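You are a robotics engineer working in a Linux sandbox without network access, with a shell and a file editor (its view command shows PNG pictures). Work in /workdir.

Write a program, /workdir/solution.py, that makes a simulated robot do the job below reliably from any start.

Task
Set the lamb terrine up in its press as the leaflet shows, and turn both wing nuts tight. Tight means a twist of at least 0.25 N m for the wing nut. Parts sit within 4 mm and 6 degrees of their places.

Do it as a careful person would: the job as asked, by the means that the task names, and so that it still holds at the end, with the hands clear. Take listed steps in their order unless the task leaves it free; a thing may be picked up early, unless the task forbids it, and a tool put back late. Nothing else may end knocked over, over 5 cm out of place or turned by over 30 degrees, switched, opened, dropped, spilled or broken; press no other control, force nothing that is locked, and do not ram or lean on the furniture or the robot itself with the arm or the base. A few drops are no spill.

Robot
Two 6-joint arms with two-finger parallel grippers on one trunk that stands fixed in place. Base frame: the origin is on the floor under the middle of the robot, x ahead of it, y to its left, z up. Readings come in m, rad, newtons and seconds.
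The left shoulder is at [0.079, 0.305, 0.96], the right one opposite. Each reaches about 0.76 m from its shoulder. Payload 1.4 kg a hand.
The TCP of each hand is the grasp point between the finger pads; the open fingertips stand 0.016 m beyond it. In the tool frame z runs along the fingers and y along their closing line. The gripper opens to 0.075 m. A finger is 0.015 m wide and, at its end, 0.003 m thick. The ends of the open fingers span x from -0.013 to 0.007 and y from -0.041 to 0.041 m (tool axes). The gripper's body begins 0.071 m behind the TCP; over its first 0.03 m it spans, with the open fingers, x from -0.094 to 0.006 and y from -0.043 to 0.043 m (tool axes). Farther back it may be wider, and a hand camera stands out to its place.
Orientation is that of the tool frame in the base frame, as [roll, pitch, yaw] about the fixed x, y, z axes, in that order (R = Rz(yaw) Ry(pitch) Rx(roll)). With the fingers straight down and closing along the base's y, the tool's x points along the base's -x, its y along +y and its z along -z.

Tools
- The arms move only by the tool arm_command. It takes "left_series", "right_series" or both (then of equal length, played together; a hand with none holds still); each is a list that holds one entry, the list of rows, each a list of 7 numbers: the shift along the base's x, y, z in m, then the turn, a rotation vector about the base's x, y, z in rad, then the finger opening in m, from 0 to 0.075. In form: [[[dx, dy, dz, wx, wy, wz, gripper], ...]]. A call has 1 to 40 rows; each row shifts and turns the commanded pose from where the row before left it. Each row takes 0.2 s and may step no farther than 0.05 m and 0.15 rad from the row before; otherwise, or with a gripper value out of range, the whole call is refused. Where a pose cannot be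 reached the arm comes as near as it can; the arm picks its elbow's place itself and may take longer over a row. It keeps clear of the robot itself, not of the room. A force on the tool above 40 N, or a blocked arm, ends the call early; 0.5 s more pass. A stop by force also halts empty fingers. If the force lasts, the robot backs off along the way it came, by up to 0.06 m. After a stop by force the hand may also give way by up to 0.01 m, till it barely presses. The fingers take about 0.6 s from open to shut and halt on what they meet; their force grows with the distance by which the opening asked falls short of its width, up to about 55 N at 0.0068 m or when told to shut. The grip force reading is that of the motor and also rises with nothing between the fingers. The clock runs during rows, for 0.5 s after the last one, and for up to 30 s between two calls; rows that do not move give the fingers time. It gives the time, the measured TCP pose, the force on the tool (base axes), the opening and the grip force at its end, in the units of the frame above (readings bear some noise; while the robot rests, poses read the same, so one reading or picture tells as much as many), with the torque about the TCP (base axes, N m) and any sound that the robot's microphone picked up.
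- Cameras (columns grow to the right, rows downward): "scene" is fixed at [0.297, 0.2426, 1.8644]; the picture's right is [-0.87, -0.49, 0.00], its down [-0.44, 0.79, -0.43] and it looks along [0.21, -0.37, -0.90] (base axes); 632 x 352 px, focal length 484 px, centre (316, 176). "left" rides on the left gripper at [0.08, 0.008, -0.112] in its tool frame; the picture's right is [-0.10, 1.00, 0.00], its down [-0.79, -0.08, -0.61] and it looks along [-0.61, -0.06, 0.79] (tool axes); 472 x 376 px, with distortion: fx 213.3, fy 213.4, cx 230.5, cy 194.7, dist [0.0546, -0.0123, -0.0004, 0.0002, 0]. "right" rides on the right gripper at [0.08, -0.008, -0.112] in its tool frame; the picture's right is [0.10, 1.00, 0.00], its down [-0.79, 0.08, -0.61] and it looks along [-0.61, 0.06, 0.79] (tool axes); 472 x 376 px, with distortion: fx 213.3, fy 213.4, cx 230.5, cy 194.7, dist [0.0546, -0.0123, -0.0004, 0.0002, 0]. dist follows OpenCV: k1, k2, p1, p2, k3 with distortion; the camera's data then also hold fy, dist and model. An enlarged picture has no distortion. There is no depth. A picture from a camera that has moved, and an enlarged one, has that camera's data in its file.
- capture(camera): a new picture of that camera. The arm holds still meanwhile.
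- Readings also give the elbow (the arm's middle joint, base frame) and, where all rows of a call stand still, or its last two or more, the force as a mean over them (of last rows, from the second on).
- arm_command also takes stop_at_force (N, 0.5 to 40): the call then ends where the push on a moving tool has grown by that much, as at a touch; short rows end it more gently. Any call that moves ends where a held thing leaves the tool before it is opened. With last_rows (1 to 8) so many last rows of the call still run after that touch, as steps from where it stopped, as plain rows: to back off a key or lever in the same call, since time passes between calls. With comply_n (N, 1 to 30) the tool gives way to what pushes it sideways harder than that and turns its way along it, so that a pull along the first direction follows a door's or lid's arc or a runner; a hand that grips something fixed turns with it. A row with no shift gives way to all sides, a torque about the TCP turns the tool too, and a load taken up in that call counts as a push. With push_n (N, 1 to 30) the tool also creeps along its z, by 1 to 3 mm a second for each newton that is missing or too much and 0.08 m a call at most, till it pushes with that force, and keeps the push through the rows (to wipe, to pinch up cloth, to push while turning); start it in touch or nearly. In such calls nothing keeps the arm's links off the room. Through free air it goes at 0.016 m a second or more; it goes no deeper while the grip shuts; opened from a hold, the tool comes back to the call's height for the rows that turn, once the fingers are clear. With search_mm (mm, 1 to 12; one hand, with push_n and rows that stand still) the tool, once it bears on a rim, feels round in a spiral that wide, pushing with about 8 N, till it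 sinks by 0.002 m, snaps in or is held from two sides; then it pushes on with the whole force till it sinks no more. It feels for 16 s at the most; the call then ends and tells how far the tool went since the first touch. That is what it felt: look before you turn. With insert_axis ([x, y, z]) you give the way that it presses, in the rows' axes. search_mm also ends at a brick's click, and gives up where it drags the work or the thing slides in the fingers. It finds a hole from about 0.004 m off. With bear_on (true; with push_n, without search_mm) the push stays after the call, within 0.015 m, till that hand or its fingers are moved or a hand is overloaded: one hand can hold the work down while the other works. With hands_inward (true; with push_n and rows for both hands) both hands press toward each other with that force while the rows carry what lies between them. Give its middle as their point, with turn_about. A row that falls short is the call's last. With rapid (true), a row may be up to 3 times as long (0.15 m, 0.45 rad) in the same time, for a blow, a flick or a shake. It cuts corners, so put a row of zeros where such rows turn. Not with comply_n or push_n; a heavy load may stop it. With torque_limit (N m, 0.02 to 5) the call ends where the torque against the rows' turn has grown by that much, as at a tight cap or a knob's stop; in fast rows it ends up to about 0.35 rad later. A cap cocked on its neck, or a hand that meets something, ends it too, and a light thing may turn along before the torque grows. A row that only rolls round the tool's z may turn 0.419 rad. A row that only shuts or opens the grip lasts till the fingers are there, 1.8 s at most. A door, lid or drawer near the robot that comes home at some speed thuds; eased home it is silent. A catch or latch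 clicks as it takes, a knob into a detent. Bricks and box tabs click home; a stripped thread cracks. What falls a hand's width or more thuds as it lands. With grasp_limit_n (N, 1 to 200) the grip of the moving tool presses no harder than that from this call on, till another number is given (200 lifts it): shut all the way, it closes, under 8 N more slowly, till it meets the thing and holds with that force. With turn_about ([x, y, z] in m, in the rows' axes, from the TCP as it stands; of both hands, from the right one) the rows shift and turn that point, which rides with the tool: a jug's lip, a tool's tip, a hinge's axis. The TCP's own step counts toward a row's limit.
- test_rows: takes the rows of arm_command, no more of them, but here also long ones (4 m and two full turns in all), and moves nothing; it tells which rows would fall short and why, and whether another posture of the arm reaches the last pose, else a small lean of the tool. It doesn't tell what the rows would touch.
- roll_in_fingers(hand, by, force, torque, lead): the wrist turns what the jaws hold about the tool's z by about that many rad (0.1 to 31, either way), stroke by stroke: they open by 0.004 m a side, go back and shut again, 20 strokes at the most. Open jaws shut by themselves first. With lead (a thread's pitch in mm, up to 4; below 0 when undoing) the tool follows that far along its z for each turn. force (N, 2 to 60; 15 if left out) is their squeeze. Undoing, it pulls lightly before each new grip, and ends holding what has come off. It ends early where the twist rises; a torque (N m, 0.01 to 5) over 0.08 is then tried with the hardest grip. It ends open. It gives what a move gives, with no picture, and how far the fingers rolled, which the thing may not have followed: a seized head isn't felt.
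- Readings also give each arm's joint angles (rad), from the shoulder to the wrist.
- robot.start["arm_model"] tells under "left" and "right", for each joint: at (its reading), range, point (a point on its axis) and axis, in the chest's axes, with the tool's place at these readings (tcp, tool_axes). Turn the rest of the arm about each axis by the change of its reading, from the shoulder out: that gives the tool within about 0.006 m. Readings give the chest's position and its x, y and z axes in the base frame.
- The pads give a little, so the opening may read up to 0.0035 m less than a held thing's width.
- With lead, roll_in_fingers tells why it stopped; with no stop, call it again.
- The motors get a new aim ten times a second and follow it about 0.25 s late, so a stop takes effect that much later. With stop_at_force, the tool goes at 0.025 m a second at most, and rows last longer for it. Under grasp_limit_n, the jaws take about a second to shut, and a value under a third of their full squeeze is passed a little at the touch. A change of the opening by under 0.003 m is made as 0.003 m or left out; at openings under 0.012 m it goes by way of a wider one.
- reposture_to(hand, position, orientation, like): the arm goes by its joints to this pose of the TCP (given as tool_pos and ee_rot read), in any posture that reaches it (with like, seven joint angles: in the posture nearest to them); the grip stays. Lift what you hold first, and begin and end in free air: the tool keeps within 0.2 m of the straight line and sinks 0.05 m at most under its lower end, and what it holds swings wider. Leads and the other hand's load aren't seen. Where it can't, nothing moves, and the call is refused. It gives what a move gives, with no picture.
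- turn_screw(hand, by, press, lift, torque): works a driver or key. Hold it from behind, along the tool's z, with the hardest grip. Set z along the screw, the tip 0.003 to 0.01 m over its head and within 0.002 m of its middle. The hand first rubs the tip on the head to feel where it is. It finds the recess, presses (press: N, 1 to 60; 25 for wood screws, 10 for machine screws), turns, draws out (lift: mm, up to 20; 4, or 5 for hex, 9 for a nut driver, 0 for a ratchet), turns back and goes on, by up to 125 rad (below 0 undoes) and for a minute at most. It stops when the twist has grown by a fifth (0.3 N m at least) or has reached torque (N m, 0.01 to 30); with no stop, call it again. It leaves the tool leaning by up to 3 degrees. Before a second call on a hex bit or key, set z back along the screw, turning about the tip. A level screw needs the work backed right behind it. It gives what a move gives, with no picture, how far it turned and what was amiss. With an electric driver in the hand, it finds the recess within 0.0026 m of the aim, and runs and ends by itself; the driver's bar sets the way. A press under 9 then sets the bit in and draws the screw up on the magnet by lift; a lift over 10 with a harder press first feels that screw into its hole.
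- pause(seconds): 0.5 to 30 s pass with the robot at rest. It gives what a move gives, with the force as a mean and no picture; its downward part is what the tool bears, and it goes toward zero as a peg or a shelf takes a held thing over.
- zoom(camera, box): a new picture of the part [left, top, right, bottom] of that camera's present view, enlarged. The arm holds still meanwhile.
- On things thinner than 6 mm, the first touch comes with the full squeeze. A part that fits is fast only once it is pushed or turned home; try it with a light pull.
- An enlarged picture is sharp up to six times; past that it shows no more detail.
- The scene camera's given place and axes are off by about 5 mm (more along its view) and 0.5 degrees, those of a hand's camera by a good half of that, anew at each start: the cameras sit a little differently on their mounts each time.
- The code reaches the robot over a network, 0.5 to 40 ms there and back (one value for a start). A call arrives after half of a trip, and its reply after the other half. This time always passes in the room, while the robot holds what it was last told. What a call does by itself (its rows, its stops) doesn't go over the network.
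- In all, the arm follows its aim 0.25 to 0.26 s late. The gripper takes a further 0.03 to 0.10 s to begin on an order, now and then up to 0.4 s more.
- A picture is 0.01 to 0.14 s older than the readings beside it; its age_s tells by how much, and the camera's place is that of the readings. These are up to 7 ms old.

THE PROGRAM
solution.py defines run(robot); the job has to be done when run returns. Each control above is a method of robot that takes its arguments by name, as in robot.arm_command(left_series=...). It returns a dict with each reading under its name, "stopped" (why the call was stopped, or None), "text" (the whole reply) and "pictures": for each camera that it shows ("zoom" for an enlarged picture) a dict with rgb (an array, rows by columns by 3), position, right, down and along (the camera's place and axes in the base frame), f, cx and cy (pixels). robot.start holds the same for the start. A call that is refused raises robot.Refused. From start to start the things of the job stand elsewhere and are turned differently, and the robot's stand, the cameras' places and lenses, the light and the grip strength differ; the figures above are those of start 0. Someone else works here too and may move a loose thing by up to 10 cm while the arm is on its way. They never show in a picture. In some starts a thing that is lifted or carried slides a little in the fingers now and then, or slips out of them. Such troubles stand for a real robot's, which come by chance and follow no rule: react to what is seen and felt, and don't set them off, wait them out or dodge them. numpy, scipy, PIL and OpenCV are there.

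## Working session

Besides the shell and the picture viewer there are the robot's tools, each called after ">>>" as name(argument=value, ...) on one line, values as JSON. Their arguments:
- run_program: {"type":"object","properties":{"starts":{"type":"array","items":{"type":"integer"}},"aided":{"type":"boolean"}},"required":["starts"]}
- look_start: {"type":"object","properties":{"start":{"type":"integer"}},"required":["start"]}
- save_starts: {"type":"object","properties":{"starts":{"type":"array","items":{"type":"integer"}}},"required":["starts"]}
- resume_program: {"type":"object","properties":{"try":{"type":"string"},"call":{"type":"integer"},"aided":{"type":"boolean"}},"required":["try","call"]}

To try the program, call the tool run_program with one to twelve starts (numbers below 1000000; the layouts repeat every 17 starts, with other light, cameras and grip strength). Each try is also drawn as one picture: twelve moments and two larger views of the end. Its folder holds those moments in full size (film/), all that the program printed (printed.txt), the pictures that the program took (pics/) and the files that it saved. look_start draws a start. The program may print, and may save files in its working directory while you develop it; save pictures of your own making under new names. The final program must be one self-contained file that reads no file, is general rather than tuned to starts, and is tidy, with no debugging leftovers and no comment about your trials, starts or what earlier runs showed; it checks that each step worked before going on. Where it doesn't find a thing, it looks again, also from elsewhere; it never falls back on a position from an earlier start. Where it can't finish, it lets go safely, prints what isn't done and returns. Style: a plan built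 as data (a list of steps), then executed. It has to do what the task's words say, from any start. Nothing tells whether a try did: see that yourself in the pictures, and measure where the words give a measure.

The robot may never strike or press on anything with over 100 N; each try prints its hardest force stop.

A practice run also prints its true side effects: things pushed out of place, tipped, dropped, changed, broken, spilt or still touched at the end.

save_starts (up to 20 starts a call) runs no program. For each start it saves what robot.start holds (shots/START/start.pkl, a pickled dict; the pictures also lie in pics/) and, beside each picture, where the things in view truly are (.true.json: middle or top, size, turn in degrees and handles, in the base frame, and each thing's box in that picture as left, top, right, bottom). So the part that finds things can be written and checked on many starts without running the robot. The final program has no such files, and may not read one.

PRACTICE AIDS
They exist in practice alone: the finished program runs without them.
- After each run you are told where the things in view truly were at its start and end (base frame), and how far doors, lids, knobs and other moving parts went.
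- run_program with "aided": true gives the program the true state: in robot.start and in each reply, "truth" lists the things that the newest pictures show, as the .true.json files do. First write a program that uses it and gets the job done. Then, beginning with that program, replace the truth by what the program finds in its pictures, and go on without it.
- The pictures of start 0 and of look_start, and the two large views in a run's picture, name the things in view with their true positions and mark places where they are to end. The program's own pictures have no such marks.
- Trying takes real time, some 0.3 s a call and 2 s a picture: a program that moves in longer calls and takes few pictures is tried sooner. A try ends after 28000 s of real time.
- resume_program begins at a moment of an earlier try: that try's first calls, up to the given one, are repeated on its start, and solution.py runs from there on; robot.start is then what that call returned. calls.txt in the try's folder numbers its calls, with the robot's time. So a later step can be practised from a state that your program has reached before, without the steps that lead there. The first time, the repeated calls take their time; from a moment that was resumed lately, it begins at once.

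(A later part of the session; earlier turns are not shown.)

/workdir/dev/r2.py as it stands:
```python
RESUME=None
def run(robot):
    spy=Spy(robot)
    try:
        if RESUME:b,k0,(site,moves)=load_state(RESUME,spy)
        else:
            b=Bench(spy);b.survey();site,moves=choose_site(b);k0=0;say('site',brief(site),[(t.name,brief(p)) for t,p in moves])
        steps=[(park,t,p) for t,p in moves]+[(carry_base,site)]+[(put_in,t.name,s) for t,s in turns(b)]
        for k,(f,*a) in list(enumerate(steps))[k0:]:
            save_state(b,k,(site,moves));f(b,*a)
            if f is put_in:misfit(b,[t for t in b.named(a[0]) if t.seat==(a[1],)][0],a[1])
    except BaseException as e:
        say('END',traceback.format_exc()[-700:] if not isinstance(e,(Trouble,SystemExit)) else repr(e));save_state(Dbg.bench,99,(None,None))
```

```bash
cd /workdir/dev; wc -l [a-m]_*.py dbg.py r2.py r3.py; cat a_geom.py c_parts.py e_arm.py
```

```text
   117 a_geom.py
   160 b_shape.py
   235 c_parts.py
   242 d_view.py
   191 e_arm.py
   197 f_belief.py
   103 g_find.py
   293 h_bench.py
   310 i_plan.py
   311 j_skills.py
    87 dbg.py
    13 r2.py
    29 r3.py
  2288 total
"""Sets a terrine up in its press and tightens the two wing nuts."""
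import functools
import itertools

import cv2
import numpy as np
from scipy.linalg import block_diag
from scipy.spatial import ConvexHull
from scipy.spatial.transform import Rotation

# ---------------------------------------------------------------- poses

X_AXIS, Y_AXIS, UP = np.eye(3)
ORIGIN = np.zeros(3)
MM = 0.001
DEG = np.pi / 180


def unit(v):
    v = np.asarray(v, float)
    return v / (np.linalg.norm(v, axis=-1, keepdims=True) + 1e-12)


def skew(v):
    return np.array([[0.0, -v[2], v[1]], [v[2], 0.0, -v[0]], [-v[1], v[0], 0.0]])


def turn(vector):
    """The rotation matrix of a rotation vector."""
    return cv2.Rodrigues(np.asarray(vector, float))[0]


def turn_vector(matrix):
    return Rotation.from_matrix(matrix).as_rotvec()


def pose(position=(0, 0, 0), rotation=None):
    """A pose, or an array of poses, as 4 by 4 matrices."""
    rotation = np.eye(3) if rotation is None else rotation
    out = np.zeros(np.broadcast_shapes(np.shape(position)[:-1], np.shape(rotation)[:-2]) + (4, 4))
    out[..., :3, :3], out[..., :3, 3], out[..., 3, 3] = rotation, position, 1
    return out


def flat_pose(x, y, z, yaw):
    return pose((x, y, z), turn(UP * yaw))


def inverse(a):
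    back = np.swapaxes(a[..., :3, :3], -1, -2)
    return pose(-(back @ a[..., :3, 3:])[..., 0], back)


def apply(a, points):
    """Points of a pose's own frame in the outer frame; for an array of poses, all points for each pose."""
    offset = a[:3, 3] if a.ndim == 2 else a[..., None, :3, 3]
    return np.asarray(points) @ np.swapaxes(a[..., :3, :3], -1, -2) + offset


def nudged(a, step, about=None):
    """Pose a, turned by step[3:] about its origin or the given point, and shifted by step[:3]."""
    rotation, about = turn(step[3:]), a[:3, 3] if about is None else about
    return pose(about + rotation @ (a[:3, 3] - about) + step[:3], rotation @ a[:3, :3])


def turned(vector, about=ORIGIN):
    return nudged(np.eye(4), np.r_[ORIGIN, vector], np.asarray(about, float))


def shifted(a, offset):
    return pose(a[..., :3, 3] + offset, a[..., :3, :3])


def lifted(a, rise):
    return shifted(a, UP * rise)


def backed(tool, distance):
    return tool @ pose(-UP * distance)


def difference(a, b):
    """The step that nudges pose b onto pose a."""
    return np.r_[a[:3, 3] - b[:3, 3], turn_vector(a[:3, :3] @ b[:3, :3].T)]


def yaw_of(a):
    return np.arctan2(a[1, 0], a[0, 0])


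def tilt_of(a):
    return np.arccos(np.clip(a[2, 2], -1, 1))


def wrap(angle, period=2 * np.pi):
    return (angle + period / 2) % period - period / 2


def twist_about(point, axes=np.eye(3)):
    """Maps a step (shift, turn about the point), given in these axes, to a twist about the origin."""
    out = np.zeros((6, 6))
    out[:3, :3] = out[3:, 3:] = axes
    out[:3, 3:] = skew(point) @ axes
    return out


def align(a, b):
    """The smallest rotation that takes direction a to direction b."""
    axis = np.cross(a, b)
    return turn(unit(axis) * np.arctan2(np.linalg.norm(axis), np.dot(a, b)))


def spread_of(shift, angle):
    """Six standard deviations from those of a shift (mm) and of a turn (degrees), each one or three numbers."""
    return np.r_[np.broadcast_to(shift, 3) * MM, np.broadcast_to(angle, 3) * DEG]


# ---------------------------------------------------------------- the things

TABLE = 0.73
BOARD = 0.01
POST, POST_TOP = 0.11, 0.172
FINGERTIP = 0.016
WIDE_OPEN = 0.075

# Colours in (log red/green, log blue/green): the middle, the width, and how far a window's glare may shift them.
GLARE = np.float32([-0.55, 0.83])
GREEN = (-0.22, -0.02), (0.14, 0.18), 0.26
BLUE = (-0.42, 0.55), (0.4, 0.35), 0.01
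BRASS = (0.22, -0.75), (0.17, 0.22), 0.42
PINE = (0.22, -0.28), (0.1, 0.14), 0.2
WALNUT = (0.3, -0.24), (0.11, 0.15), 0.33
MEAT = (0.36, -0.17), (0.12, 0.13), 0.18
STEEL = (-0.03, 0.05), (0.18, 0.18), 0.22


def add_fittings(shape):
    """The pegs and rails on the parts board."""
    for y in (0.025, 0.085):
        shape.drum(Y_AXIS * y, 0.003, BOARD, BOARD + 0.016)
        shape.block(Y_AXIS * (y - 0.12), 0.036, 0.008, BOARD, BOARD + 0.008)
    return shape


def board_shape(depth, fitted):
    shape = Shape(0.006)
    shape.box(ORIGIN, depth, 0.27, 0, BOARD, 0.002, 0.001, foot=0.5)
    return (add_fittings(shape) if fitted else shape).finish(0.012)


def blocks_shape(*spans):
    """Plain blocks, each given by its lowest and highest corner."""
    shape = Shape(1)
    for low, high in spans:
        shape.solid(list(itertools.product(*zip(low, high))))
    return shape.finish(0.03)


def base_shape():
    shape = Shape(0.005)
    shape.box(ORIGIN, 0.26, 0.125, 0, 0.022, 0.004, 0.002, foot=0.5)
    for sign in (1, -1):
        foot = X_AXIS * sign * POST
        shape.rod(foot, 0.004, 0.032, POST_TOP - 0.031)
        shape.rod(foot, 0.0038, POST_TOP - 0.029, POST_TOP - 0.001, spacing=0.002)
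        shape.ring(foot + UP * POST_TOP, 0.0039, 1, fillet=0.0012, kind=OUTLINE, count=16)
        shape.drum(foot, 0.004, 0.022, POST_TOP)
        shape.drum(foot, 0.008, 0.022, 0.028)
        for x, y in ((0.05, 0.05), (0.05, -0.05), (0.093, 0.025), (0.093, -0.025)):
            stud = np.array([sign * x, y, 0.0])
            shape.ring(stud + UP * 0.028, 0.004, 1, fillet=0.002, kind=OUTLINE, weight=0.6, count=8)
            shape.block(stud, 0.007, 0.007, 0.022, 0.028)
    return shape.finish()


def pan_shape():
    shape = Shape(0.004)
    shape.frame(UP * 0.016, 0.175, 0.089, 0.008, 1, 1, 0.0005)
    shape.frame(UP * 0.016, 0.171, 0.085, 0.007, 1, -1, 0.0005)
    shape.frame(ORIGIN, 0.175, 0.089, 0.008, -1, 1, 0.002, weight=0.5)
    shape.walls(0.175, 0.089, 0.002, 0, 0.016)
    shape.block(ORIGIN, 0.175, 0.089, 0, 0.002)
    for sign in (1, -1):
        shape.box(Y_AXIS * sign * 0.032, 0.07, 0.003, 0.002, 0.005, 0, 0.0005, foot=0)
        shape.box(X_AXIS * sign * 0.078, 0.003, 0.036, 0.002, 0.005, 0, 0.0005, foot=0)
    return shape.finish()


def mould_shape():
    shape = Shape(0.004)
    shape.box(ORIGIN, 0.15, 0.058, 0, 0.06, 0.005, 0.001, foot=0.5, solid=False)
    shape.frame(UP * 0.06, 0.144, 0.052, 0.004, 1, -1, 0.0005)
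    shape.frame(UP * 0.046, 0.144, 0.052, 0.004, 1, -1, 0, INNER, 0.7)
    shape.walls(0.15, 0.058, 0.003, 0, 0.06)
    shape.block(ORIGIN, 0.15, 0.058, 0, 0.046)
    return shape.finish()


def plate_shape():
    shape = Shape(0.004)
    shape.box(ORIGIN, 0.142, 0.05, 0, 0.008, 0.002, 0.001, foot=0.7)
    shape.box(ORIGIN, 0.1, 0.023, 0.008, 0.036, 0.002, 0.001, foot=0)
    shape.frame(UP * 0.008, 0.1, 0.023, 0.002, 1, 1, 0, INNER, 0.7)
    return shape.finish()


def beam_shape():
    shape = Shape(0.004)
    shape.box(ORIGIN, 0.25, 0.03, 0, 0.016)
    for sign in (1, -1):
        shape.ring(np.array([sign * POST, 0, 0.016]), 0.0045, 1, 0, count=20)
        shape.ring(np.array([sign * POST, 0, 0]), 0.0045, -1, 0, count=20)
    return shape.finish()


def add_tube(shape, radius, bore, height, fillet):
    for z, facing in ((height, 1), (0.0, -1)):
        shape.ring(UP * z, radius, facing, 1, fillet, count=32)
        shape.ring(UP * z, bore, facing, 0, count=20)
    shape.rod(ORIGIN, radius, fillet, height - fillet)
    shape.drum(ORIGIN, radius, 0, height)


def tube_shape(*sizes):
    shape = Shape(0.0015)
    add_tube(shape, *sizes)
    return shape.finish(0.004)


def nut_shape():
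    shape = Shape(0.0018)
    add_tube(shape, 0.008, 0.0042, 0.0105, 0.0004)
    wing = np.array([(5.3, 2.0), (8.3, 2.5), (14, 3.9), (20.6, 10.4), (21.5, 13), (20.7, 17.4), (19.3, 19.1),
                     (17.2, 19.8), (10.3, 17.6), (5.3, 10.6)]) * MM
    for sign in (1, -1):
        rim = np.c_[sign * wing[:, 0], np.zeros(len(wing)), wing[:, 1]]
        for side in (Y_AXIS, -Y_AXIS):
            for a, b in zip(rim[1:], rim[2:]):
                shape.line(a + side * 0.0018, b + side * 0.0018, side, np.cross(Y_AXIS, b - a) * sign)
        for k in (4, 6):
            faces = (np.cross(Y_AXIS, rim[j + 1] - rim[j]) * sign for j in (k - 1, k))
            shape.line(rim[k] - Y_AXIS * 0.0018, rim[k] + Y_AXIS * 0.0018, *faces, kind=OUTLINE)
        shape.solid(np.r_[rim + Y_AXIS * 0.0018, rim - Y_AXIS * 0.0018])
    return shape.finish(0.004)


def add_fingers(shape, half):
    # Along the finger: its z, the x of its trailing edge and its thickness.
    sections = np.array([(16, -6.1, 2.9), (-11.4, -30.9, 7.6), (-48, -69, 22.5), (-72, -94, 22.5)]) * MM
    outline = np.array([(5.3, 15.4, -30.5), (5.15, 7.63, -11.4), (4.95, 2.86, 16), (4.95, 0.1, 16), (-6.1, 0.05, 16),
                        (-25.1, 0.15, -5)]) * MM + Y_AXIS * half
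    for sign in (1, -1):
        for pair in (sections[:2], sections[1:]):
            shape.solid([(x, sign * (half + y), z) for z, back, thick in pair for x in (back, 0.0051) for y in (0, thick)])
        for a, b, spacing in zip(outline, outline[1:], (1.5, 1, 0.25, 1, 1.5)):
            shape.line(a * [1, sign, 1], b * [1, sign, 1], X_AXIS, X_AXIS, spacing=spacing * MM)


@functools.lru_cache(maxsize=None)
def gripper_shape(gap_mm=None, outer=True):
    """The hand in its tool frame: with fingers if a gap is given, and if outer with its camera, wrist and a margin."""
    shape, margin = Shape(0.001), 0.003 * outer
    if gap_mm is not None:
        add_fingers(shape, gap_mm * MM / 2)
    shape.block(X_AXIS * -0.044, 0.1 + 2 * margin, 0.086 + 2 * margin, -0.101, -0.071 + margin)
    shape.drum(X_AXIS * -0.044, 0.034 + margin, -0.17, -0.101)
    if outer:
        shape.block(X_AXIS * -0.044, 0.1, 0.09, -0.26, -0.17)
        shape.block(X_AXIS * 0.04, 0.07, 0.03, -0.14, -0.118)
        shape.solid([(x * MM, y, z * MM) for x, z in ((95, -98), (64, -122), (111, -119), (80, -143))
                     for y in (0.026, -0.026)])
    return shape.finish(0.012)


class Grasp:
    """A way to hold a thing: the tool's pose in the thing's frame, with the point that the pads meet at."""

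    def __init__(self, tool, point, width, opening, cost):
        self.tool, self.point, self.width, self.opening, self.cost = tool, np.array(point, float), width, opening, cost
        self.pinch = apply(inverse(tool), self.point)


def pinches(points, width, opening, leans, depths, closing=Y_AXIS, cost=0.0, lean_cost=0.3, above=UP):
    """Grasps from above at these points, leaning about the closing line, with the tips so deep past the point."""
    grasps = []
    for point, lean, depth, sign in itertools.product(points, leans, depths, (1, -1)):
        along = turn(closing * lean * DEG) @ -above
        rotation = np.c_[np.cross(sign * closing, along), sign * closing, along]
        tool = pose(np.array(point) + along * (depth - FINGERTIP), rotation) @ pose(X_AXIS * (0.0005 + 0.2 * depth))
        price = cost + lean_cost * (lean / 45) ** 2 + 8 * abs(point[0]) + 250 * (max(depths) - depth)
        grasps.append(Grasp(tool, point, width, opening, price))
    return grasps


class Kind:
    """What all things of one sort share: shape, colour, symmetry, the ways they lie and the ways to hold them."""

    def __init__(self, shape, colour, paint, spins=2, flips=False, rolls=(0,), grasps=(), mass=0.02, skews=(), rocks=()):
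        self.shape, self.colour, self.grasps, self.mass = shape, colour, list(grasps), mass
        # By how many degrees the closing line may be askew, and by how many a thing that is set down rights itself.
        self.skews, self.rocks = skews, rocks
        self.paint = np.array(list(itertools.product(*paint))) * MM
        self.round, self.small = spins > 2, shape.size < 0.06
        self.rests = [turned(X_AXIS * roll * DEG) for roll in rolls]
        overturns = [np.eye(4), turned(X_AXIS * np.pi, shape.middle)][:1 + flips]
        self.symmetries = np.array([over @ turned(UP * 2 * np.pi * k / spins) for over in overturns for k in range(spins)])

    def support(self, contour, place):
        """How well a view bears out a thing of this kind at a place in the camera's frame (0 to 1)."""
        if not self.small:
            return contour.support()
        paint = contour.view.project(apply(place, self.paint))
        return contour.support() * min(1.0, 0.3 + 1.2 * contour.view.likeness(paint, self.colour).mean())


def make_kinds():
    def row(half, count):
        return np.linspace(-half, half, count)

    def along(offsets, z):
        return [(x * MM, 0, z * MM) for x in offsets]

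    leans = range(-40, 41, 10)
    base = base_shape()
    posts = [grasp for heading in range(-60, 61, 10) for grasp in pinches(
        [(POST, 0, 0.125), (POST, 0, 0.105)], 0.008, 0.045, range(-85, 86, 5), [0.016], turn(UP * heading * DEG)[0],
        lean_cost=0)]
    room = clearance(gripper_shape(45), np.array([grasp.tool for grasp in posts]), [(base, np.eye(4))])
    posts = list(itertools.compress(posts, room > 0.012))
    tips = pinches(along([0], 14), 0.043, 0.057, range(-130, 131, 10), [0.004, 0.0025], X_AXIS, lean_cost=0.05)
    hub = [grasp for side in (Y_AXIS, -Y_AXIS) for grasp in pinches(
        [side * 0.005 + UP * 0.0053], 0.0105, 0.021, range(-30, 31, 10), [0.004, 0.002], UP, 0.3, above=side)]
    return {
        "mould board": Kind(board_shape(0.22, False), PINE, (row(104, 6), row(129, 6), [10])),
        "parts board": Kind(board_shape(0.2, True), PINE, (row(94, 6), row(129, 6), [10]), spins=1),
        "base": Kind(base, GREEN, (row(120, 6), row(55, 4), [22]), mass=2.0, grasps=posts),
        "pan": Kind(pan_shape(), STEEL, (row(70, 5), row(24, 3), [2]), mass=0.2, skews=(5, 10, 15), grasps=pinches(
            [(x, 0.0435, 0.011) for x in (0, 0.012, -0.012)], 0.002, 0.013, leans, [0.005])),
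        "mould": Kind(mould_shape(), MEAT, (row(60, 6), row(14, 3), [46]), mass=0.5, skews=(5, 10), grasps=pinches(
            along([0, 6, 12, 24], 50), 0.058, WIDE_OPEN, leans, [0.012])),
        "plate": Kind(plate_shape(), WALNUT, (row(44, 6), row(7, 3), [36]), mass=0.1, skews=(6, 12), grasps=pinches(
            along([0, 6, 15, 30], 29), 0.023, 0.038, leans, [0.01])),
        "beam": Kind(beam_shape(), WALNUT, (row(95, 8), row(10, 3), [16]), flips=True, rolls=(0, 30), mass=0.1,
                     skews=(5, 10, 15), grasps=pinches(along([0, 30, 55], 9), 0.03, 0.045, leans, [0.006, 0.004])),
        "spring": Kind(tube_shape(0.0088, 0.0055, 0.03, 0.0005), BLUE, (row(5, 2), row(5, 2), [5, 15, 25]), 24, True,
                       (0, 90, 65), pinches(along([0], 20), 0.018, 0.03, range(0, 91, 10), [0.006, 0.004]), rocks=(5, 10)),
        "washer": Kind(tube_shape(0.012, 0.0043, 0.003, 0.0002), STEEL, (row(6, 2), row(6, 2), [3]), 24, True,
                       grasps=pinches(along([0], 1.5), 0.024, 0.036, range(0, 51, 10), [0.004, 0.0008, -0.0003])),
        "nut": Kind(nut_shape(), BRASS, ([-16, -13, -10, 10, 13, 16], [0], [9, 13]), rolls=(0, 90), grasps=tips + hub,
                    skews=(5,), rocks=(8, 16)),
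    }

# ---------------------------------------------------------------- arms

def spins(axis, angles):
    """Rotation matrices about one coordinate axis, for an array of angles."""
    i, j = (axis + 1) % 3, (axis + 2) % 3
    out = np.zeros(np.shape(angles) + (3, 3))
    out[..., axis, axis] = 1
    out[..., i, i] = out[..., j, j] = np.cos(angles)
    out[..., j, i] = np.sin(angles)
    out[..., i, j] = -out[..., j, i]
    return out


class Chain:
    """One arm's kinematics. Angles count from the posture with the arm ahead and the fingers straight down."""
    JOINTS = [0, 1, 3, 4, 5, 6]
    AXES = [2, 1, 1, 1, 0, 2]
    REFERENCE = np.array([0, 0, 1, 1, 1, 0]) * np.pi / 2

    def __init__(self, model, chest):
        at, limits, points, axes = (np.array(model[key])[self.JOINTS] for key in ("at", "range", "point", "axis"))
        moved, places, signs = pose(chest), [], []
        for point, axis, angle, k in zip(points, unit(axes), self.REFERENCE - at, self.AXES):
            places.append(apply(moved, point))
            signs.append(np.sign(moved[k, :3] @ axis))
            moved = moved @ pose(point, turn(axis * angle)) @ pose(-point)
        wrist = np.array([places[5][0], places[0][1], places[4][2]])
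        self.limits = np.sort((limits - self.REFERENCE[:, None]) * np.array(signs)[:, None], 1)
        self.foot = places[0]
        self.links = np.diff([*places[:4], wrist, wrist, apply(moved, model["tcp"])], axis=0) * [1, 0, 1]
        self.down = np.diag([-1.0, 1.0, -1.0])

    def frames(self, angles):
        """For postures, the tool's pose and each joint's place and axis."""
        angles = np.asarray(angles, float)
        rotation, place, places, axes = np.eye(3), self.foot + np.zeros(angles.shape[:-1] + (3,)), [], []
        for k, axis in enumerate(self.AXES):
            rotation = rotation @ spins(axis, angles[..., k])
            places.append(place)
            axes.append(rotation[..., axis])
            place = place + rotation @ self.links[k]
        return pose(place, rotation @ self.down), np.stack(places, -2), np.stack(axes, -2)

    def tool(self, angles):
        return self.frames(angles)[0]

    def solve(self, tools):
        """The postures for tool poses, and how far each stays from full stretch (about rad; below zero if beyond)."""
        rotation = tools[..., :3, :3] @ self.down
        wrist = tools[..., :3, 3] - rotation @ self.links[5] - self.foot
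        heading = np.arctan2(wrist[..., 1], wrist[..., 0])
        local = spins(2, -heading) @ rotation
        pitch = np.arctan2(local[..., 0, 2], local[..., 2, 2])
        side = np.arcsin(np.clip(-local[..., 1, 2], -1, 1))
        roll = np.arctan2(local[..., 1, 0], local[..., 1, 1])
        span = (spins(2, -heading) @ wrist[..., None])[..., 0] - spins(1, pitch) @ self.links[3] - self.links[0]
        upper, fore = np.linalg.norm(self.links[1:3], axis=1)
        length = np.maximum(np.linalg.norm(span, axis=-1), 1e-6)
        bend = np.arccos(np.clip((length ** 2 - upper ** 2 - fore ** 2) / (2 * upper * fore), -1, 1))
        slope = np.arctan2(span[..., 0], span[..., 2]) - np.arctan2(fore * np.sin(bend), upper + fore * np.cos(bend))
        rest = np.arctan2(self.links[1:3, 0], self.links[1:3, 2])
        shoulder, elbow = slope - rest[0], bend - rest[1] + rest[0]
        angles = np.stack([heading, shoulder, elbow, wrap(pitch - shoulder - elbow), side, roll], -1)
        return angles, 5 * (upper + fore - length)

    def margin(self, angles):
        return np.minimum(angles - self.limits[:, 0], self.limits[:, 1] - angles).min(-1)


class Hand:
    """One arm: what it reads, what it was last told, and how far its readings are believed to be off.

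    Its errors are, for each joint, an offset, a flex under gravity and a play, and a small wander of the tool."""
    STIFFNESS = np.array([80, 80, 80, 10, 10, 10])
    WANDER = spread_of(0.6, 0.15)

    def __init__(self, name, start, belief):
        self.name, self.side = name, 1 if name == "left" else -1
        self.chain = Chain(start["arm_model"][name], np.array(start["chest position"]))
        self.errors, self.play, self.trim, self.load = np.zeros(24), np.zeros(6), np.zeros(6), 0.0
        belief.add(self, np.r_[np.full(6, 0.03), 0, 0.004, 0.004, 0.01, 0.01, 0.01, np.full(6, 0.0025), self.WANDER])
        self.noted = np.zeros(6)
        self.note(start)
        self.aim, self.opening, self.held = self.angles, WIDE_OPEN, None
        self.camera = Camera(name, start["pictures"][name], belief, self)
        self.rest = pose((0.09, self.side * 0.52, 1.0), turn(UP * self.side * 1.43) @ self.chain.down)

    def note(self, reply, way=()):
        """Takes in the readings of a reply, after a move by way of these postures."""
        self.gap, self.moment = reply[self.name + "_finger_gap"], np.array(reply[self.name + "_moment"])
        self.set_reading(pose(reply[self.name + "_tool_pos"],
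                              Rotation.from_euler("xyz", reply[self.name + "_ee_rot"]).as_matrix()))
        changes = np.diff([self.noted, *way, self.angles], axis=0)
        for change in changes:
            self.play = np.clip(self.play + change / 0.01, -1, 1)
        self.wander(np.exp(-0.02 - np.linalg.norm(changes, axis=1).sum() / 0.4))
        self.noted = self.angles

    def set_reading(self, read):
        self.read, self.angles = read, self.chain.solve(read)[0]

    def wander(self, kept):
        """Forgets all but this share of the tool's wander."""
        self.errors[18:] *= kept
        self.belief.redefine(self, self.belief.rows(self, np.diag(np.r_[np.ones(18), np.full(6, kept)])))
        self.belief.loosen(self.belief.rows(self, np.eye(24)[18:]).T * self.WANDER * np.sqrt(1 - kept ** 2))

    def torques(self, angles):
        """The torques of gravity at the joints: of the arm's own weight, and of its load."""
        tool, places, axes = self.chain.frames(angles)
        joint = np.moveaxis(places, -2, 0)
        weights = [(0.9, (joint[1] + joint[2]) / 2, 1), (0.9, (joint[2] + joint[3]) / 2, 2), (0.4, joint[3], 2),
                   (0.4, joint[5], 4), (0.9, tool[..., :3, :] @ [-0.03, 0, -0.12, 1], 5), (self.load, tool[..., :3, 3], 5)]
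        lever = np.cross(-9.81 * UP, axes)
        torques = [mass * np.sum((point[..., None, :] - places) * lever, -1) * (np.arange(6) <= last)
                   for mass, point, last in weights]
        return sum(torques[:-1]), torques[-1]

    def bias(self, angles, errors):
        return errors[:6] + errors[6:12] * sum(self.torques(angles)) + errors[12:18] * self.play

    def tool_at(self, angles, errors=None):
        """Where the tool truly is at these readings."""
        errors = self.errors if errors is None else errors
        tool = self.chain.tool(angles + self.bias(angles, errors))
        return pose(tool[..., :3, 3] + errors[18:21], turn(errors[21:]) @ tool[..., :3, :3])

    def place(self, step=None):
        return self.tool_at(self.angles, None if step is None else self.errors + step[self.slot])

    def twists(self):
        tool, places, axes = self.chain.frames(self.angles + self.bias(self.angles, self.errors))
        joints = np.c_[np.cross(places, axes), axes].T
        return self.belief.rows(self, np.c_[joints, joints * sum(self.torques(self.angles)), joints * self.play,
                                            twist_about(tool[:3, 3])])

    def correct(self, step):
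        self.errors = self.errors + step[self.slot]

    def postures(self, tools):
        """About the readings at which the tool truly has these poses, and how far they stay from the arm's limits."""
        true, stretch = self.chain.solve(tools)
        angles = true - self.bias(self.angles, self.errors)
        return angles, np.minimum(stretch, self.chain.margin(angles))

    def exact(self, tools):
        """The readings at which the tool truly has these poses."""
        angles, true = self.postures(tools)[0], self.chain.solve(tools)[0]
        for _ in range(3):
            angles = angles + true - self.chain.solve(self.tool_at(angles))[0]
        return angles

    def raised(self, angles, rise, pull):
        """A posture with the tool so much higher and nearer, and as near as it takes to reach that height."""
        if not rise and not pull:
            return angles
        tool = self.chain.tool(angles)
        inward = unit((self.chain.foot - tool[:3, 3]) * [1, 1, 0])
        postures, stretch = self.chain.solve(shifted(tool, UP * rise + np.arange(pull, 0.3, 0.01)[:, None] * inward))
        return np.clip(postures[np.argmax(stretch > 0.08)], *(self.chain.limits + [0.06, -0.06]).T)

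    def aims(self, postures):
        """What the arm is to be told so that it comes to these postures in spite of its load and its friction."""
        return postures - self.torques(postures)[1] / self.STIFFNESS + self.trim

    def told(self):
        """The posture that the present aim stands for."""
        posture = self.angles
        for _ in range(4):
            posture = posture + self.aim - self.aims(posture)
        return posture

    def rows(self, aims, openings):
        """The rows from the present aim through these aims."""
        tools = self.chain.tool(np.vstack([self.aim, aims]))
        return np.c_[[difference(b, a) for a, b in zip(tools, tools[1:])], np.broadcast_to(openings, len(aims))]

    def arm_shape(self):
        """The forearm and the upper arm, roughly, in the base frame."""
        shape, joints = Shape(1), self.chain.frames(self.angles)[1]
        for ends in (joints[1:3], joints[2:4]):
            shape.solid([end + 0.06 * sign * axis for end in ends for sign in (1, -1) for axis in np.eye(3)])
        return shape.finish(0.03)


def line(a, b, step, step_turn=0.1):
    """Poses from a, which is left out, straight to b."""
    change = difference(b, a)
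    count = int(max(np.linalg.norm(change[:3]) / step, np.linalg.norm(change[3:]) / step_turn)) + 1
    return np.array([nudged(a, change * (k + 1) / count) for k in range(count)])
```

```bash
cd /workdir/dev; cat f_belief.py h_bench.py
```

```text
# ---------------------------------------------------------------- what the robot believes

class Belief:
    """One Gaussian estimate over the cameras' mounts, the arms' errors and the poses of all things.

    A member has a slot in the state. Its place(step) is its pose after a step of the state, its twists() the
    derivative of that pose, and its correct(step) takes the step for good."""

    def __init__(self):
        self.covariance = np.zeros((0, 0))
        self.members = []
        self.random = np.random.default_rng(0)

    def add(self, member, spread):
        member.belief, member.slot = self, slice(len(self.covariance), len(self.covariance) + len(spread))
        self.covariance = block_diag(self.covariance, np.diag(np.square(spread)))
        self.members.append(member)

    def rows(self, member, block):
        out = np.zeros((len(block), len(self.covariance)))
        out[:, member.slot] = block
        return out

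    def correct(self, step):
        for member in self.members:
            member.correct(step)

    def loosen(self, columns):
        """Adds noise; each column is one independent cause of it."""
        self.covariance += columns @ columns.T

    def redefine(self, member, rows):
        """The member's error becomes these rows times the state's error."""
        change = np.eye(len(self.covariance))
        change[member.slot] = rows
        self.covariance = change @ self.covariance @ change.T

    def tie(self, rows, misses, spread):
        """Takes in that the rows times the state's error are these misses."""
        gain = self.covariance @ rows.T @ np.linalg.inv(rows @ self.covariance @ rows.T + np.diag(np.square(spread)))
        self.covariance -= gain @ rows @ self.covariance
        self.correct(gain @ misses)

    def doubt(self, thing, eye):
        """The standard deviation of a thing's place as an eye sees it, in its worst direction."""
        rows = np.linalg.solve(twist_about(thing.centre()), thing.twists() - eye.twists())[:3]
        return np.sqrt(np.linalg.eigvalsh(rows @ self.covariance @ rows.T)[-1])

    def observe(self, view, eye, things, covers, wanted=()):
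        """Fits the things to a view, leaving out those that it doesn't bear out. Returns each one's support."""
        size = len(self.covariance)
        root = np.linalg.cholesky((self.covariance + self.covariance.T) / 2 + 1e-14 * np.eye(size))
        back = inverse(eye.place())
        things, supports = list(things), {}
        while things:
            # Each thing may also seem a little off in this view alone, as no model of a shape is exact.
            slack = [spread_of(0.15, 0.012 / thing.shape.size) for thing in things]
            twists = []
            for k, thing in enumerate(things):
                own = np.zeros((6, 6 * len(things)))
                own[:, 6 * k:6 * k + 6] = twist_about(thing.centre()) * slack[k]
                twists.append(twist_about(back[:3, 3], back[:3, :3]) @ np.c_[(thing.twists() - eye.twists()) @ root, own])

            def places(whitened):
                step, own_steps = root @ whitened[:size], whitened[size:].reshape(-1, 6) * slack
                camera = inverse(eye.place(step))
                return [camera @ nudged(t.place(step), own, t.centre(step)) for t, own in zip(things, own_steps)]

            whitened, information, contours = fit_edges(view, [t.shape for t in things], places, twists, covers, self.random)
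            seen = {thing: thing.support(contour, place) for thing, contour, place in zip(things, contours, places(whitened))
                    if len(contour.index) >= 8}
            supports.update(seen)
            doubtful = [thing for thing in seen if seen[thing] < SUPPORTED]
            if not doubtful:
                self.covariance = root @ np.linalg.inv(information)[:size, :size] @ root.T
                self.correct(root @ whitened[:size])
                break
            doubtful = [thing for thing in doubtful if thing not in wanted] or doubtful
            things = [thing for thing in seen if thing not in doubtful]
        return supports


SUPPORTED = 0.3


class Thing:
    """A thing of the job. Its pose is kept in the base frame, or in the tool frame of the hand that holds it."""

    def __init__(self, name, kind, belief):
        self.name, self.kind, self.shape = name, kind, kind.shape
        self.pose = self.hand = self.grasp = self.seat = None
        belief.add(self, np.zeros(6))

    def own_pose(self, step):
        return self.pose if step is None else nudged(self.pose, step[self.slot], apply(self.pose, self.shape.middle))

    def place(self, step=None):
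        return self.hand.place(step) @ self.own_pose(step) if self.hand else self.own_pose(step)

    def centre(self, step=None):
        return apply(self.place(step), self.shape.middle)

    def own_twists(self):
        return twist_about(self.centre(), self.hand.place()[:3, :3] if self.hand else np.eye(3))

    def twists(self):
        return self.belief.rows(self, self.own_twists()) + (self.hand.twists() if self.hand else 0)

    def correct(self, step):
        if self.pose is not None:
            self.pose = self.own_pose(step)

    def loosen(self, spread, about=None):
        """Allows for a chance move: a shift, and a turn about the thing's middle or another of its points."""
        lever = ORIGIN if about is None else self.pose[:3, :3] @ (about - self.shape.middle)
        self.belief.loosen(self.belief.rows(self, (twist_about(lever) * spread).T).T)

    def set(self, place, spread, eye=None):
        """Forgets where the thing was: it is at this place, as seen by this eye."""
        self.hand, self.pose = None, place
        self.belief.redefine(self, np.linalg.solve(self.own_twists(), eye.twists()) if eye else 0)
        self.loosen(spread)

    def grip(self, hand, grasp):
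        """The fingers have shut on the thing, and brought it midway between them and square to their pads."""
        own = inverse(hand.place()) @ self.place()
        pinch, closing = apply(own, grasp.point), own[:3, :3] @ grasp.tool[:3, 1]
        self.pose = nudged(own, np.r_[-pinch * Y_AXIS, turn_vector(align(closing, Y_AXIS))], pinch)
        self.hand, self.grasp, hand.held = hand, grasp, self
        self.belief.redefine(self, 0)
        self.loosen(spread_of((1.5, 0.3, 1.5), 4 if self.kind.small else (2, 3, 1)), grasp.point)

    def hold(self):
        """The grasp as it is now."""
        return Grasp(inverse(self.pose), self.grasp.point, self.grasp.width, self.grasp.opening, 0.0)

    def hand_over(self, hand):
        """From now on the thing moves with this hand, or with none."""
        place, twists = self.place(), self.twists()
        self.hand, self.pose = hand, inverse(hand.place()) @ place if hand else place
        self.belief.redefine(self, np.linalg.solve(self.own_twists(), twists - (hand.twists() if hand else 0)))

    def support(self, contour, place):
        return self.kind.support(contour, place)


class Fingers:
    """A hand's own fingers, as something for its camera to see."""

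    def __init__(self, hand):
        self.shape, self.place, self.twists = gripper_shape(round(hand.gap / MM, 1), False), hand.place, hand.twists

    def centre(self, step=None):
        return self.place(step)[:3, 3]

    def support(self, contour, place):
        return contour.support()


class Camera:
    """A camera that is fixed in the room or rides on a hand, some way off its reported pose."""

    def __init__(self, name, picture, belief, hand=None):
        self.name, self.hand = name, hand
        self.lens = picture
        self.pose = self.mount = inverse(hand.read) @ camera_pose(picture) if hand else camera_pose(picture)
        self.cast = np.zeros(2)
        belief.add(self, spread_of(2.5, 0.35) if hand else spread_of(7, 0.5))

    def place(self, step=None):
        own = self.pose if step is None else nudged(self.pose, step[self.slot])
        return self.hand.place(step) @ own if self.hand else own

    def twists(self):
        axes = self.hand.place()[:3, :3] if self.hand else np.eye(3)
        return self.belief.rows(self, twist_about(self.place()[:3, 3], axes)) + (self.hand.twists() if self.hand else 0)

    def correct(self, step):
        self.pose = nudged(self.pose, step[self.slot])

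    def pixels(self, points):
        """Where the points lie in this camera's plain picture."""
        points = apply(inverse(self.place()), points)
        flat = np.clip(points[:, :2] / np.maximum(points[:, 2:], 0.02), -1.5, 1.5)
        first, second = (0, 0) if self.lens.get("dist") is None else self.lens["dist"][:2]
        square = np.sum(flat ** 2, 1, keepdims=True)
        return flat * (1 + first * square + second * square ** 2) * self.lens["f"] + [self.lens["cx"], self.lens["cy"]]

    def box(self, points):
        """The box to enlarge so as to show these points."""
        size = np.array(self.lens["rgb"].shape[1::-1])
        pixels = np.clip(self.pixels(points), 0, size)
        half = size / 2 * np.clip(np.max(np.ptp(pixels, axis=0) / size), 1 / 6, 1)
        middle = np.clip((pixels.min(0) + pixels.max(0)) / 2, half, size - half)
        return [int(round(edge)) for edge in np.r_[middle - half, middle + half]]


# ---------------------------------------------------------------- seeing and moving

class Trouble(Exception):
    """A step did not go as planned."""


WORK_AREA = (0.2, -0.47), (0.8, 0.42)
STOCK = ("mould board", "parts board", "base", "mould", "pan", "plate", "beam", "spring", "spring", "nut", "nut",
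         "washer", "washer")
VIEWPOINTS = (0.27, 0.17, -0.3), (0.33, 0.36, -0.7), (0.33, 0.03, -0.3)
STAR = np.r_[np.eye(3), -np.eye(3)]
FOUND = 0.6

TABLE_TOP = blocks_shape(((0.15, -0.8, TABLE - 0.05), (1.1, 0.8, TABLE)))
PLATFORM = blocks_shape(((-0.2, -0.36, 0.5), (0.15, 0.36, 0.88)))
POSTS = blocks_shape(*[((x - 0.004, -0.004, 0.03), (x + 0.004, 0.004, POST_TOP)) for x in (POST, -POST)])
FITTINGS = add_fittings(Shape(1)).finish()
# Other people's things stand beside the boards and behind them; these blocks are in the boards' frames.
LEFT_OF_BOARDS = blocks_shape(((-0.14, 0.165, 0), (0.06, 0.5, 0.07)), ((0.06, 0.15, 0), (0.18, 0.5, 0.135)))
RIGHT_OF_BOARDS = blocks_shape(((-0.12, -0.45, 0), (0.2, -0.157, 0.036)), ((-0.1, -0.45, 0), (0.2, -0.2, 0.07)))
BEHIND_BOARDS = blocks_shape(((0.33, -0.5, 0), (0.5, 0.8, 0.25)))


def area_round(point, half):
    return point[:2] - half, point[:2] + half


class Bench:
    """The robot at its table: its hands and cameras, the things of the job, and the ways to look and to move."""

    def __init__(self, robot):
        self.robot, self.belief = robot, Belief()
        self.hands = [Hand(name, robot.start, self.belief) for name in ("left", "right")]
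        self.scene = Camera("scene", robot.start["pictures"]["scene"], self.belief)
        kinds = make_kinds()
        self.things = [Thing(name, kinds[name], self.belief) for name in STOCK]
        self.boards, self.base = self.things[:2], self.things[2]
        self.unchecked = list(self.hands)

    def named(self, name):
        return [thing for thing in self.things if thing.name == name]

    def known(self):
        return [thing for thing in self.things if thing.pose is not None]

    def solids(self, without=()):
        return [(thing.shape, thing.place()) for thing in self.known() if thing not in without and not thing.hand]

    def floors(self):
        """What loose things may lie on."""
        return [(thing.shape, thing.place()) for thing in self.known()
                if thing in self.boards or thing is self.base or thing.seat and not thing.kind.small]

    def surroundings(self):
        zones = [(PLATFORM, np.eye(4))]
        for shape, board in zip((LEFT_OF_BOARDS, RIGHT_OF_BOARDS, BEHIND_BOARDS), self.boards + self.boards[1:]):
            if board.pose is not None:
                zones.append((shape, flat_pose(*board.pose[:2, 3], TABLE, 0)))
        return zones

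    def obstacles(self, without=()):
        return self.solids(without) + self.surroundings() + [(TABLE_TOP, np.eye(4))]

    # ---- moving

    def send(self, series, **options):
        """Plays {hand: (postures, openings)}. Returns why the move was stopped, if it was."""
        aims = {hand: hand.aims(np.array(postures)) for hand, (postures, _) in series.items()}
        rows = {hand: hand.rows(aims[hand], openings) for hand, (_, openings) in series.items()}
        for first in range(0, max(map(len, rows.values())), 40):
            reply = self.robot.arm_command(
                **{hand.name + "_series": [rows[hand][first:first + 40].tolist()] for hand in series}, **options)
            if reply["stopped"]:
                break
        for hand, (postures, _) in series.items():
            hand.note(reply, postures[:-4] if len(postures) > 9 and not reply["stopped"] else ())
            hand.aim, hand.opening = hand.angles if reply["stopped"] else aims[hand][-1], rows[hand][-1, 6]
        return reply["stopped"]

    def follow(self, ways, speed=0.03):
        """Moves {hand: postures} through these postures, with this mean step for a row and a gentle start and end."""
        paths = {hand: np.vstack([hand.told(), way]) for hand, way in ways.items()}
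        lengths = 1e-6
        for hand, path in paths.items():
            tools = hand.chain.tool(path)
            steps = np.array([difference(b, a) for a, b in zip(tools, tools[1:])])
            lengths = np.maximum(lengths, np.max([np.linalg.norm(steps[:, :3], axis=1) / speed,
                                                  np.linalg.norm(steps[:, 3:], axis=1) / min(0.085, 5 * speed),
                                                  np.abs(np.diff(path, axis=0)).max(1) / 0.1], axis=0))
        marks = np.r_[0, np.cumsum(lengths)]
        times = np.linspace(0, 1, int(marks[-1]) + 2)[1:]
        times = np.r_[times - np.sin(2 * np.pi * times) / (4 * np.pi), 1] * marks[-1]
        stopped = self.send({hand: (np.transpose([np.interp(times, marks, joint) for joint in path.T]), hand.opening)
                             for hand, path in paths.items()})
        if stopped:
            raise Trouble(f"a move was stopped: {stopped}")

    def slide(self, goals, speed=0.012):
        """Moves the hands in {hand: tool} straight to their goals."""
        count = max(len(line(hand.place(), tool, 0.01)) for hand, tool in goals.items())
        starts = {hand: hand.tool_at(hand.told()) for hand in goals}
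        self.follow({hand: hand.exact(np.array([nudged(start, difference(goals[hand], start) * share)
                                                for share in np.arange(1, count + 1) / count]))
                     for hand, start in starts.items()}, speed)

    def settle(self, goals, tolerance=0.6 * MM, tries=4):
        """Trims the aims until the hands in {hand: tool} are at their goals."""
        for _ in range(tries):
            if all(np.linalg.norm(difference(tool, hand.place()) * [1, 1, 0.6, 0.06, 0.06, 0.06]) < tolerance
                   for hand, tool in goals.items()):
                break
            for hand, tool in goals.items():
                hand.trim = np.clip(hand.aim + 0.8 * (hand.exact(tool) - hand.angles) - hand.aims(hand.exact(tool))
                                    + hand.trim, -0.07, 0.07)
            self.follow({hand: [hand.exact(tool)] for hand, tool in goals.items()}, 0.01)

    def bear(self, hands, load):
        """Lets hands that stand still bear this load (kg), or press down if it is below zero."""
        for hand in hands:
            hand.load = load
            hand.trim = np.zeros(6)
        self.follow({hand: [hand.angles] for hand in hands}, 0.008)

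    def set_fingers(self, openings):
        self.send({hand: ([hand.told()] * 2, opening) for hand, opening in openings.items()})

    def room(self, hand, tools, obstacles, within):
        """How far the hand and what it holds stay from the obstacles at these poses."""
        gap = clearance(gripper_shape(round(max(hand.gap, hand.opening) / MM)), tools, obstacles, within)
        if hand.held:
            gap = np.minimum(gap, clearance(hand.held.shape, tools @ hand.held.pose, obstacles, within))
        return gap

    def travel(self, hand, tool, margin=0.025):
        """Moves the tool to a pose by the lowest way that keeps clear of everything."""
        other = self.other(hand)
        obstacles = self.obstacles() + [(gripper_shape(75), other.place()), (other.arm_shape(), np.eye(4))]
        start, goal = hand.angles, hand.exact(tool)
        ends = hand.tool_at(np.array([start, goal]))
        end_room = self.room(hand, ends, obstacles, margin)
        best = None
        for rise_a, rise_b, pull in sorted(itertools.product((0, 0.03, 0.07, 0.12, 0.18), (0, 0.03, 0.07, 0.12, 0.18),
                                                             (0, 0.1)), key=sum):
            corners = [start, hand.raised(start, rise_a, pull), hand.raised(goal, rise_b, pull), goal]
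            way = np.vstack([np.linspace(a, b, int(np.abs(b - a).max() / 0.035) + 2)[1:] for a, b in zip(corners, corners[1:])])
            tools = hand.tool_at(way)
            away = np.linalg.norm(tools[:, None, :3, 3] - ends[:, :3, 3], axis=2)
            wanted = np.minimum(margin, (end_room - 0.002 + 0.2 * away).min(1))
            lack = np.max(wanted - self.room(hand, tools, obstacles, margin))
            if best is None or lack < best[0] - 0.001:
                best = lack, way
            if lack <= 0:
                break
        if best[0] > 0.7 * margin:
            raise Trouble("there is no clear way for the hand")
        hand.trim = np.zeros(6)
        self.follow({hand: best[1]})

    def other(self, hand):
        return self.hands[hand is self.hands[0]]

    def retire(self, hand):
        if np.linalg.norm(difference(hand.rest, hand.read)[:3]) > 0.08:
            self.travel(hand, hand.rest)

    # ---- looking

    def picture(self, camera, box=None):
        reply = self.robot.zoom(camera=camera.name, box=box) if box else self.robot.capture(camera=camera.name)
        picture = reply["pictures"]["zoom" if box else camera.name]
        if camera.hand:
            camera.hand.set_reading(camera_pose(picture) @ inverse(camera.mount))
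        return picture

    def observe(self, view, camera, wanted=()):
        """Takes in what a view shows of all known things. Returns the support of those that should show."""
        back, shown = inverse(camera.place()), [thing for thing in wanted if thing not in self.things]
        for thing in self.known():
            points = apply(back @ thing.place(), thing.shape.skin)
            if view.inside(view.project(points[points[:, 2] > 0.02]), -10).any():
                shown.append(thing)
        covers = []
        for hand in self.hands:
            own = hand is camera.hand
            if not own or not any(isinstance(thing, Fingers) for thing in wanted):
                covers.append((gripper_shape(round(hand.gap / MM), not own), back @ hand.place(), MM if own else 0.008))
            if not own:
                covers.append((hand.arm_shape(), back, 0.01))
        return self.belief.observe(view, camera, shown, covers, wanted)

    def enlarge(self, camera, points, margin):
        box = camera.box((points[:, None] + margin * STAR).reshape(-1, 3))
        return View(*pinhole(self.picture(camera, box)), camera.cast)

    def look(self, camera, thing, focus=None):
        """Enlarges the thing, or these points. Returns the thing's support."""
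        points = apply(thing.place(), thing.shape.hull) if focus is None else focus
        view = self.enlarge(camera, points, 0.006 + 2.5 * self.belief.doubt(thing, camera))
        return self.observe(view, camera, [thing]).get(thing, 0.0)

    def panorama(self, camera, grid):
        """A sharp view of the work area, put together from enlarged pictures."""
        wide = self.picture(camera)
        camera.cast = View(*pinhole(wide)).white()
        cell = np.array(wide["rgb"].shape[1::-1]) // grid
        points = np.stack(np.meshgrid(*np.linspace(*WORK_AREA, 30).T, [TABLE, TABLE + 0.07]), -1).reshape(-1, 3)
        cells = [corner for corner in np.unique(camera.pixels(points) // cell, axis=0) if 0 <= min(corner) <= max(corner) < grid]
        tiles = [self.picture(camera, [int(edge) for edge in np.r_[corner * cell, (corner + 1) * cell]]) for corner in cells]
        return View(*mosaic(wide, tiles, grid), camera.cast)

    def lay(self, thing):
        """Takes in that a loose thing rests on what is under it, and level if it can."""
        place, shape = thing.place(), thing.shape
        floors = [] if thing in self.boards else [floor for floor in self.floors() if floor[0] is not shape]
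        axis = place[:3, 2] * np.sign(place[2, 2] + 1e-9)
        level = lowered(shape, nudged(place, np.r_[ORIGIN, turn_vector(align(axis, UP))], thing.centre()), floors)
        rows = self.belief.rows(thing, np.eye(6))
        if axis[2] > np.cos((20 if thing.kind.small else 8) * DEG) and steadiness(shape, level, floors) > 1.5 * MM:
            misses = np.r_[apply(level, shape.middle) - thing.centre(), difference(level, place)[3:]]
            self.belief.tie(rows[2:5], misses[2:5], spread_of(0.3, 0.02 / shape.size)[2:5])
        elif thing.kind.small:
            drops = [lowered(shape, shifted(place, 0.003 * way), floors)[2, 3] - place[2, 3] for way in STAR[[0, 1, 3, 4]]]
            if np.ptp(drops) < 1.5 * MM or not min(drops) < 0 < max(drops):
                self.belief.tie(rows[2:3], [min(drops, key=abs)], [0.7 * MM])

    def seek(self, thing, view, camera, area, least=FOUND):
        """Searches a view for a thing. If it shows with at least this support, the thing is taken to be there."""
        board = thing in self.boards
        twins = [other.place() for other in (self.boards if board else self.named(thing.name))
                 if other is not thing and other.pose is not None]
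        floors = [] if board else [floor for floor in self.floors() if floor[0] is not thing.shape]
        place, support = find(thing.kind, view, camera.place(), area, floors, twins, self.belief.random,
                              np.arange(-4, 5) * 0.05 if board else None)
        if support >= least:
            thing.set(place, spread_of(2, 8) if thing.kind.small else spread_of(2, 1.5), camera)
            # A camera tells little about distance: the thing may lie anywhere along its ray.
            self.belief.loosen(self.belief.rows(thing, np.eye(6))[:3].T @ unit(thing.centre() - camera.place()[:3, 3])[:, None] * 0.006)
            self.lay(thing)
        return support >= least

    def seek_boards(self, view, camera):
        """The boards look alike; the mould board is the left one."""
        if all([board.pose is not None or self.seek(board, view, camera, WORK_AREA) for board in self.boards]):
            middles = [board.centre() for board in self.boards]
            if middles[0][1] < middles[1][1]:
                self.boards[0].pose = self.boards[1].pose = None
                for board, middle in zip(self.boards, middles[::-1]):
                    self.seek(board, view, camera, area_round(middle, 0.05))

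    def search(self, camera, grid, afresh):
        """Looks for the missing things; afresh, also for those loose things that someone may have moved."""
        view = self.panorama(camera, grid)
        supports = self.observe(view, camera)
        if any(board.pose is None for board in self.boards):
            self.seek_boards(view, camera)
        for thing in self.things[2:]:
            if thing.pose is None:
                self.seek(thing, view, camera, WORK_AREA)
            elif afresh and not thing.hand and not thing.seat:
                support = supports.get(thing, 0.0)
                if not self.seek(thing, view, camera, WORK_AREA, max(FOUND, support + 0.04)) and supports.get(thing, 1) < 0.4:
                    thing.pose = None
        self.observe(view, camera)

    def calibrate(self, hand):
        """Finds how the hand's camera sits, from its own fingers and from the things that are known."""
        for opening in (0.03, WIDE_OPEN):
            self.set_fingers({hand: opening})
            fingers = Fingers(hand)
            self.look(hand.camera, fingers, apply(hand.place(), fingers.shape.point))

    def survey(self):
        """Looks over the table, from more and more places, until every thing is found."""
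        for hand in self.hands:
            self.retire(hand)
        self.search(self.scene, 4, True)
        for (x, y, yaw), hand in itertools.product(VIEWPOINTS, self.hands):
            if len(self.known()) < len(self.things) or hand in self.unchecked:
                self.travel(hand, pose((x, hand.side * y, 1.0), turn(UP * hand.side * yaw) @ hand.chain.down))
                wide = View(*pinhole(self.picture(hand.camera)))
                self.observe(wide, hand.camera)
                if hand in self.unchecked:
                    hand.camera.cast = wide.white()
                    self.calibrate(hand)
                    self.unchecked.remove(hand)
                if len(self.known()) < len(self.things):
                    self.search(hand.camera, 3, False)
                self.retire(hand)
        missing = [thing.name for thing in self.things if thing.pose is None]
        if missing:
            raise Trouble("not found: " + ", ".join(missing))
```

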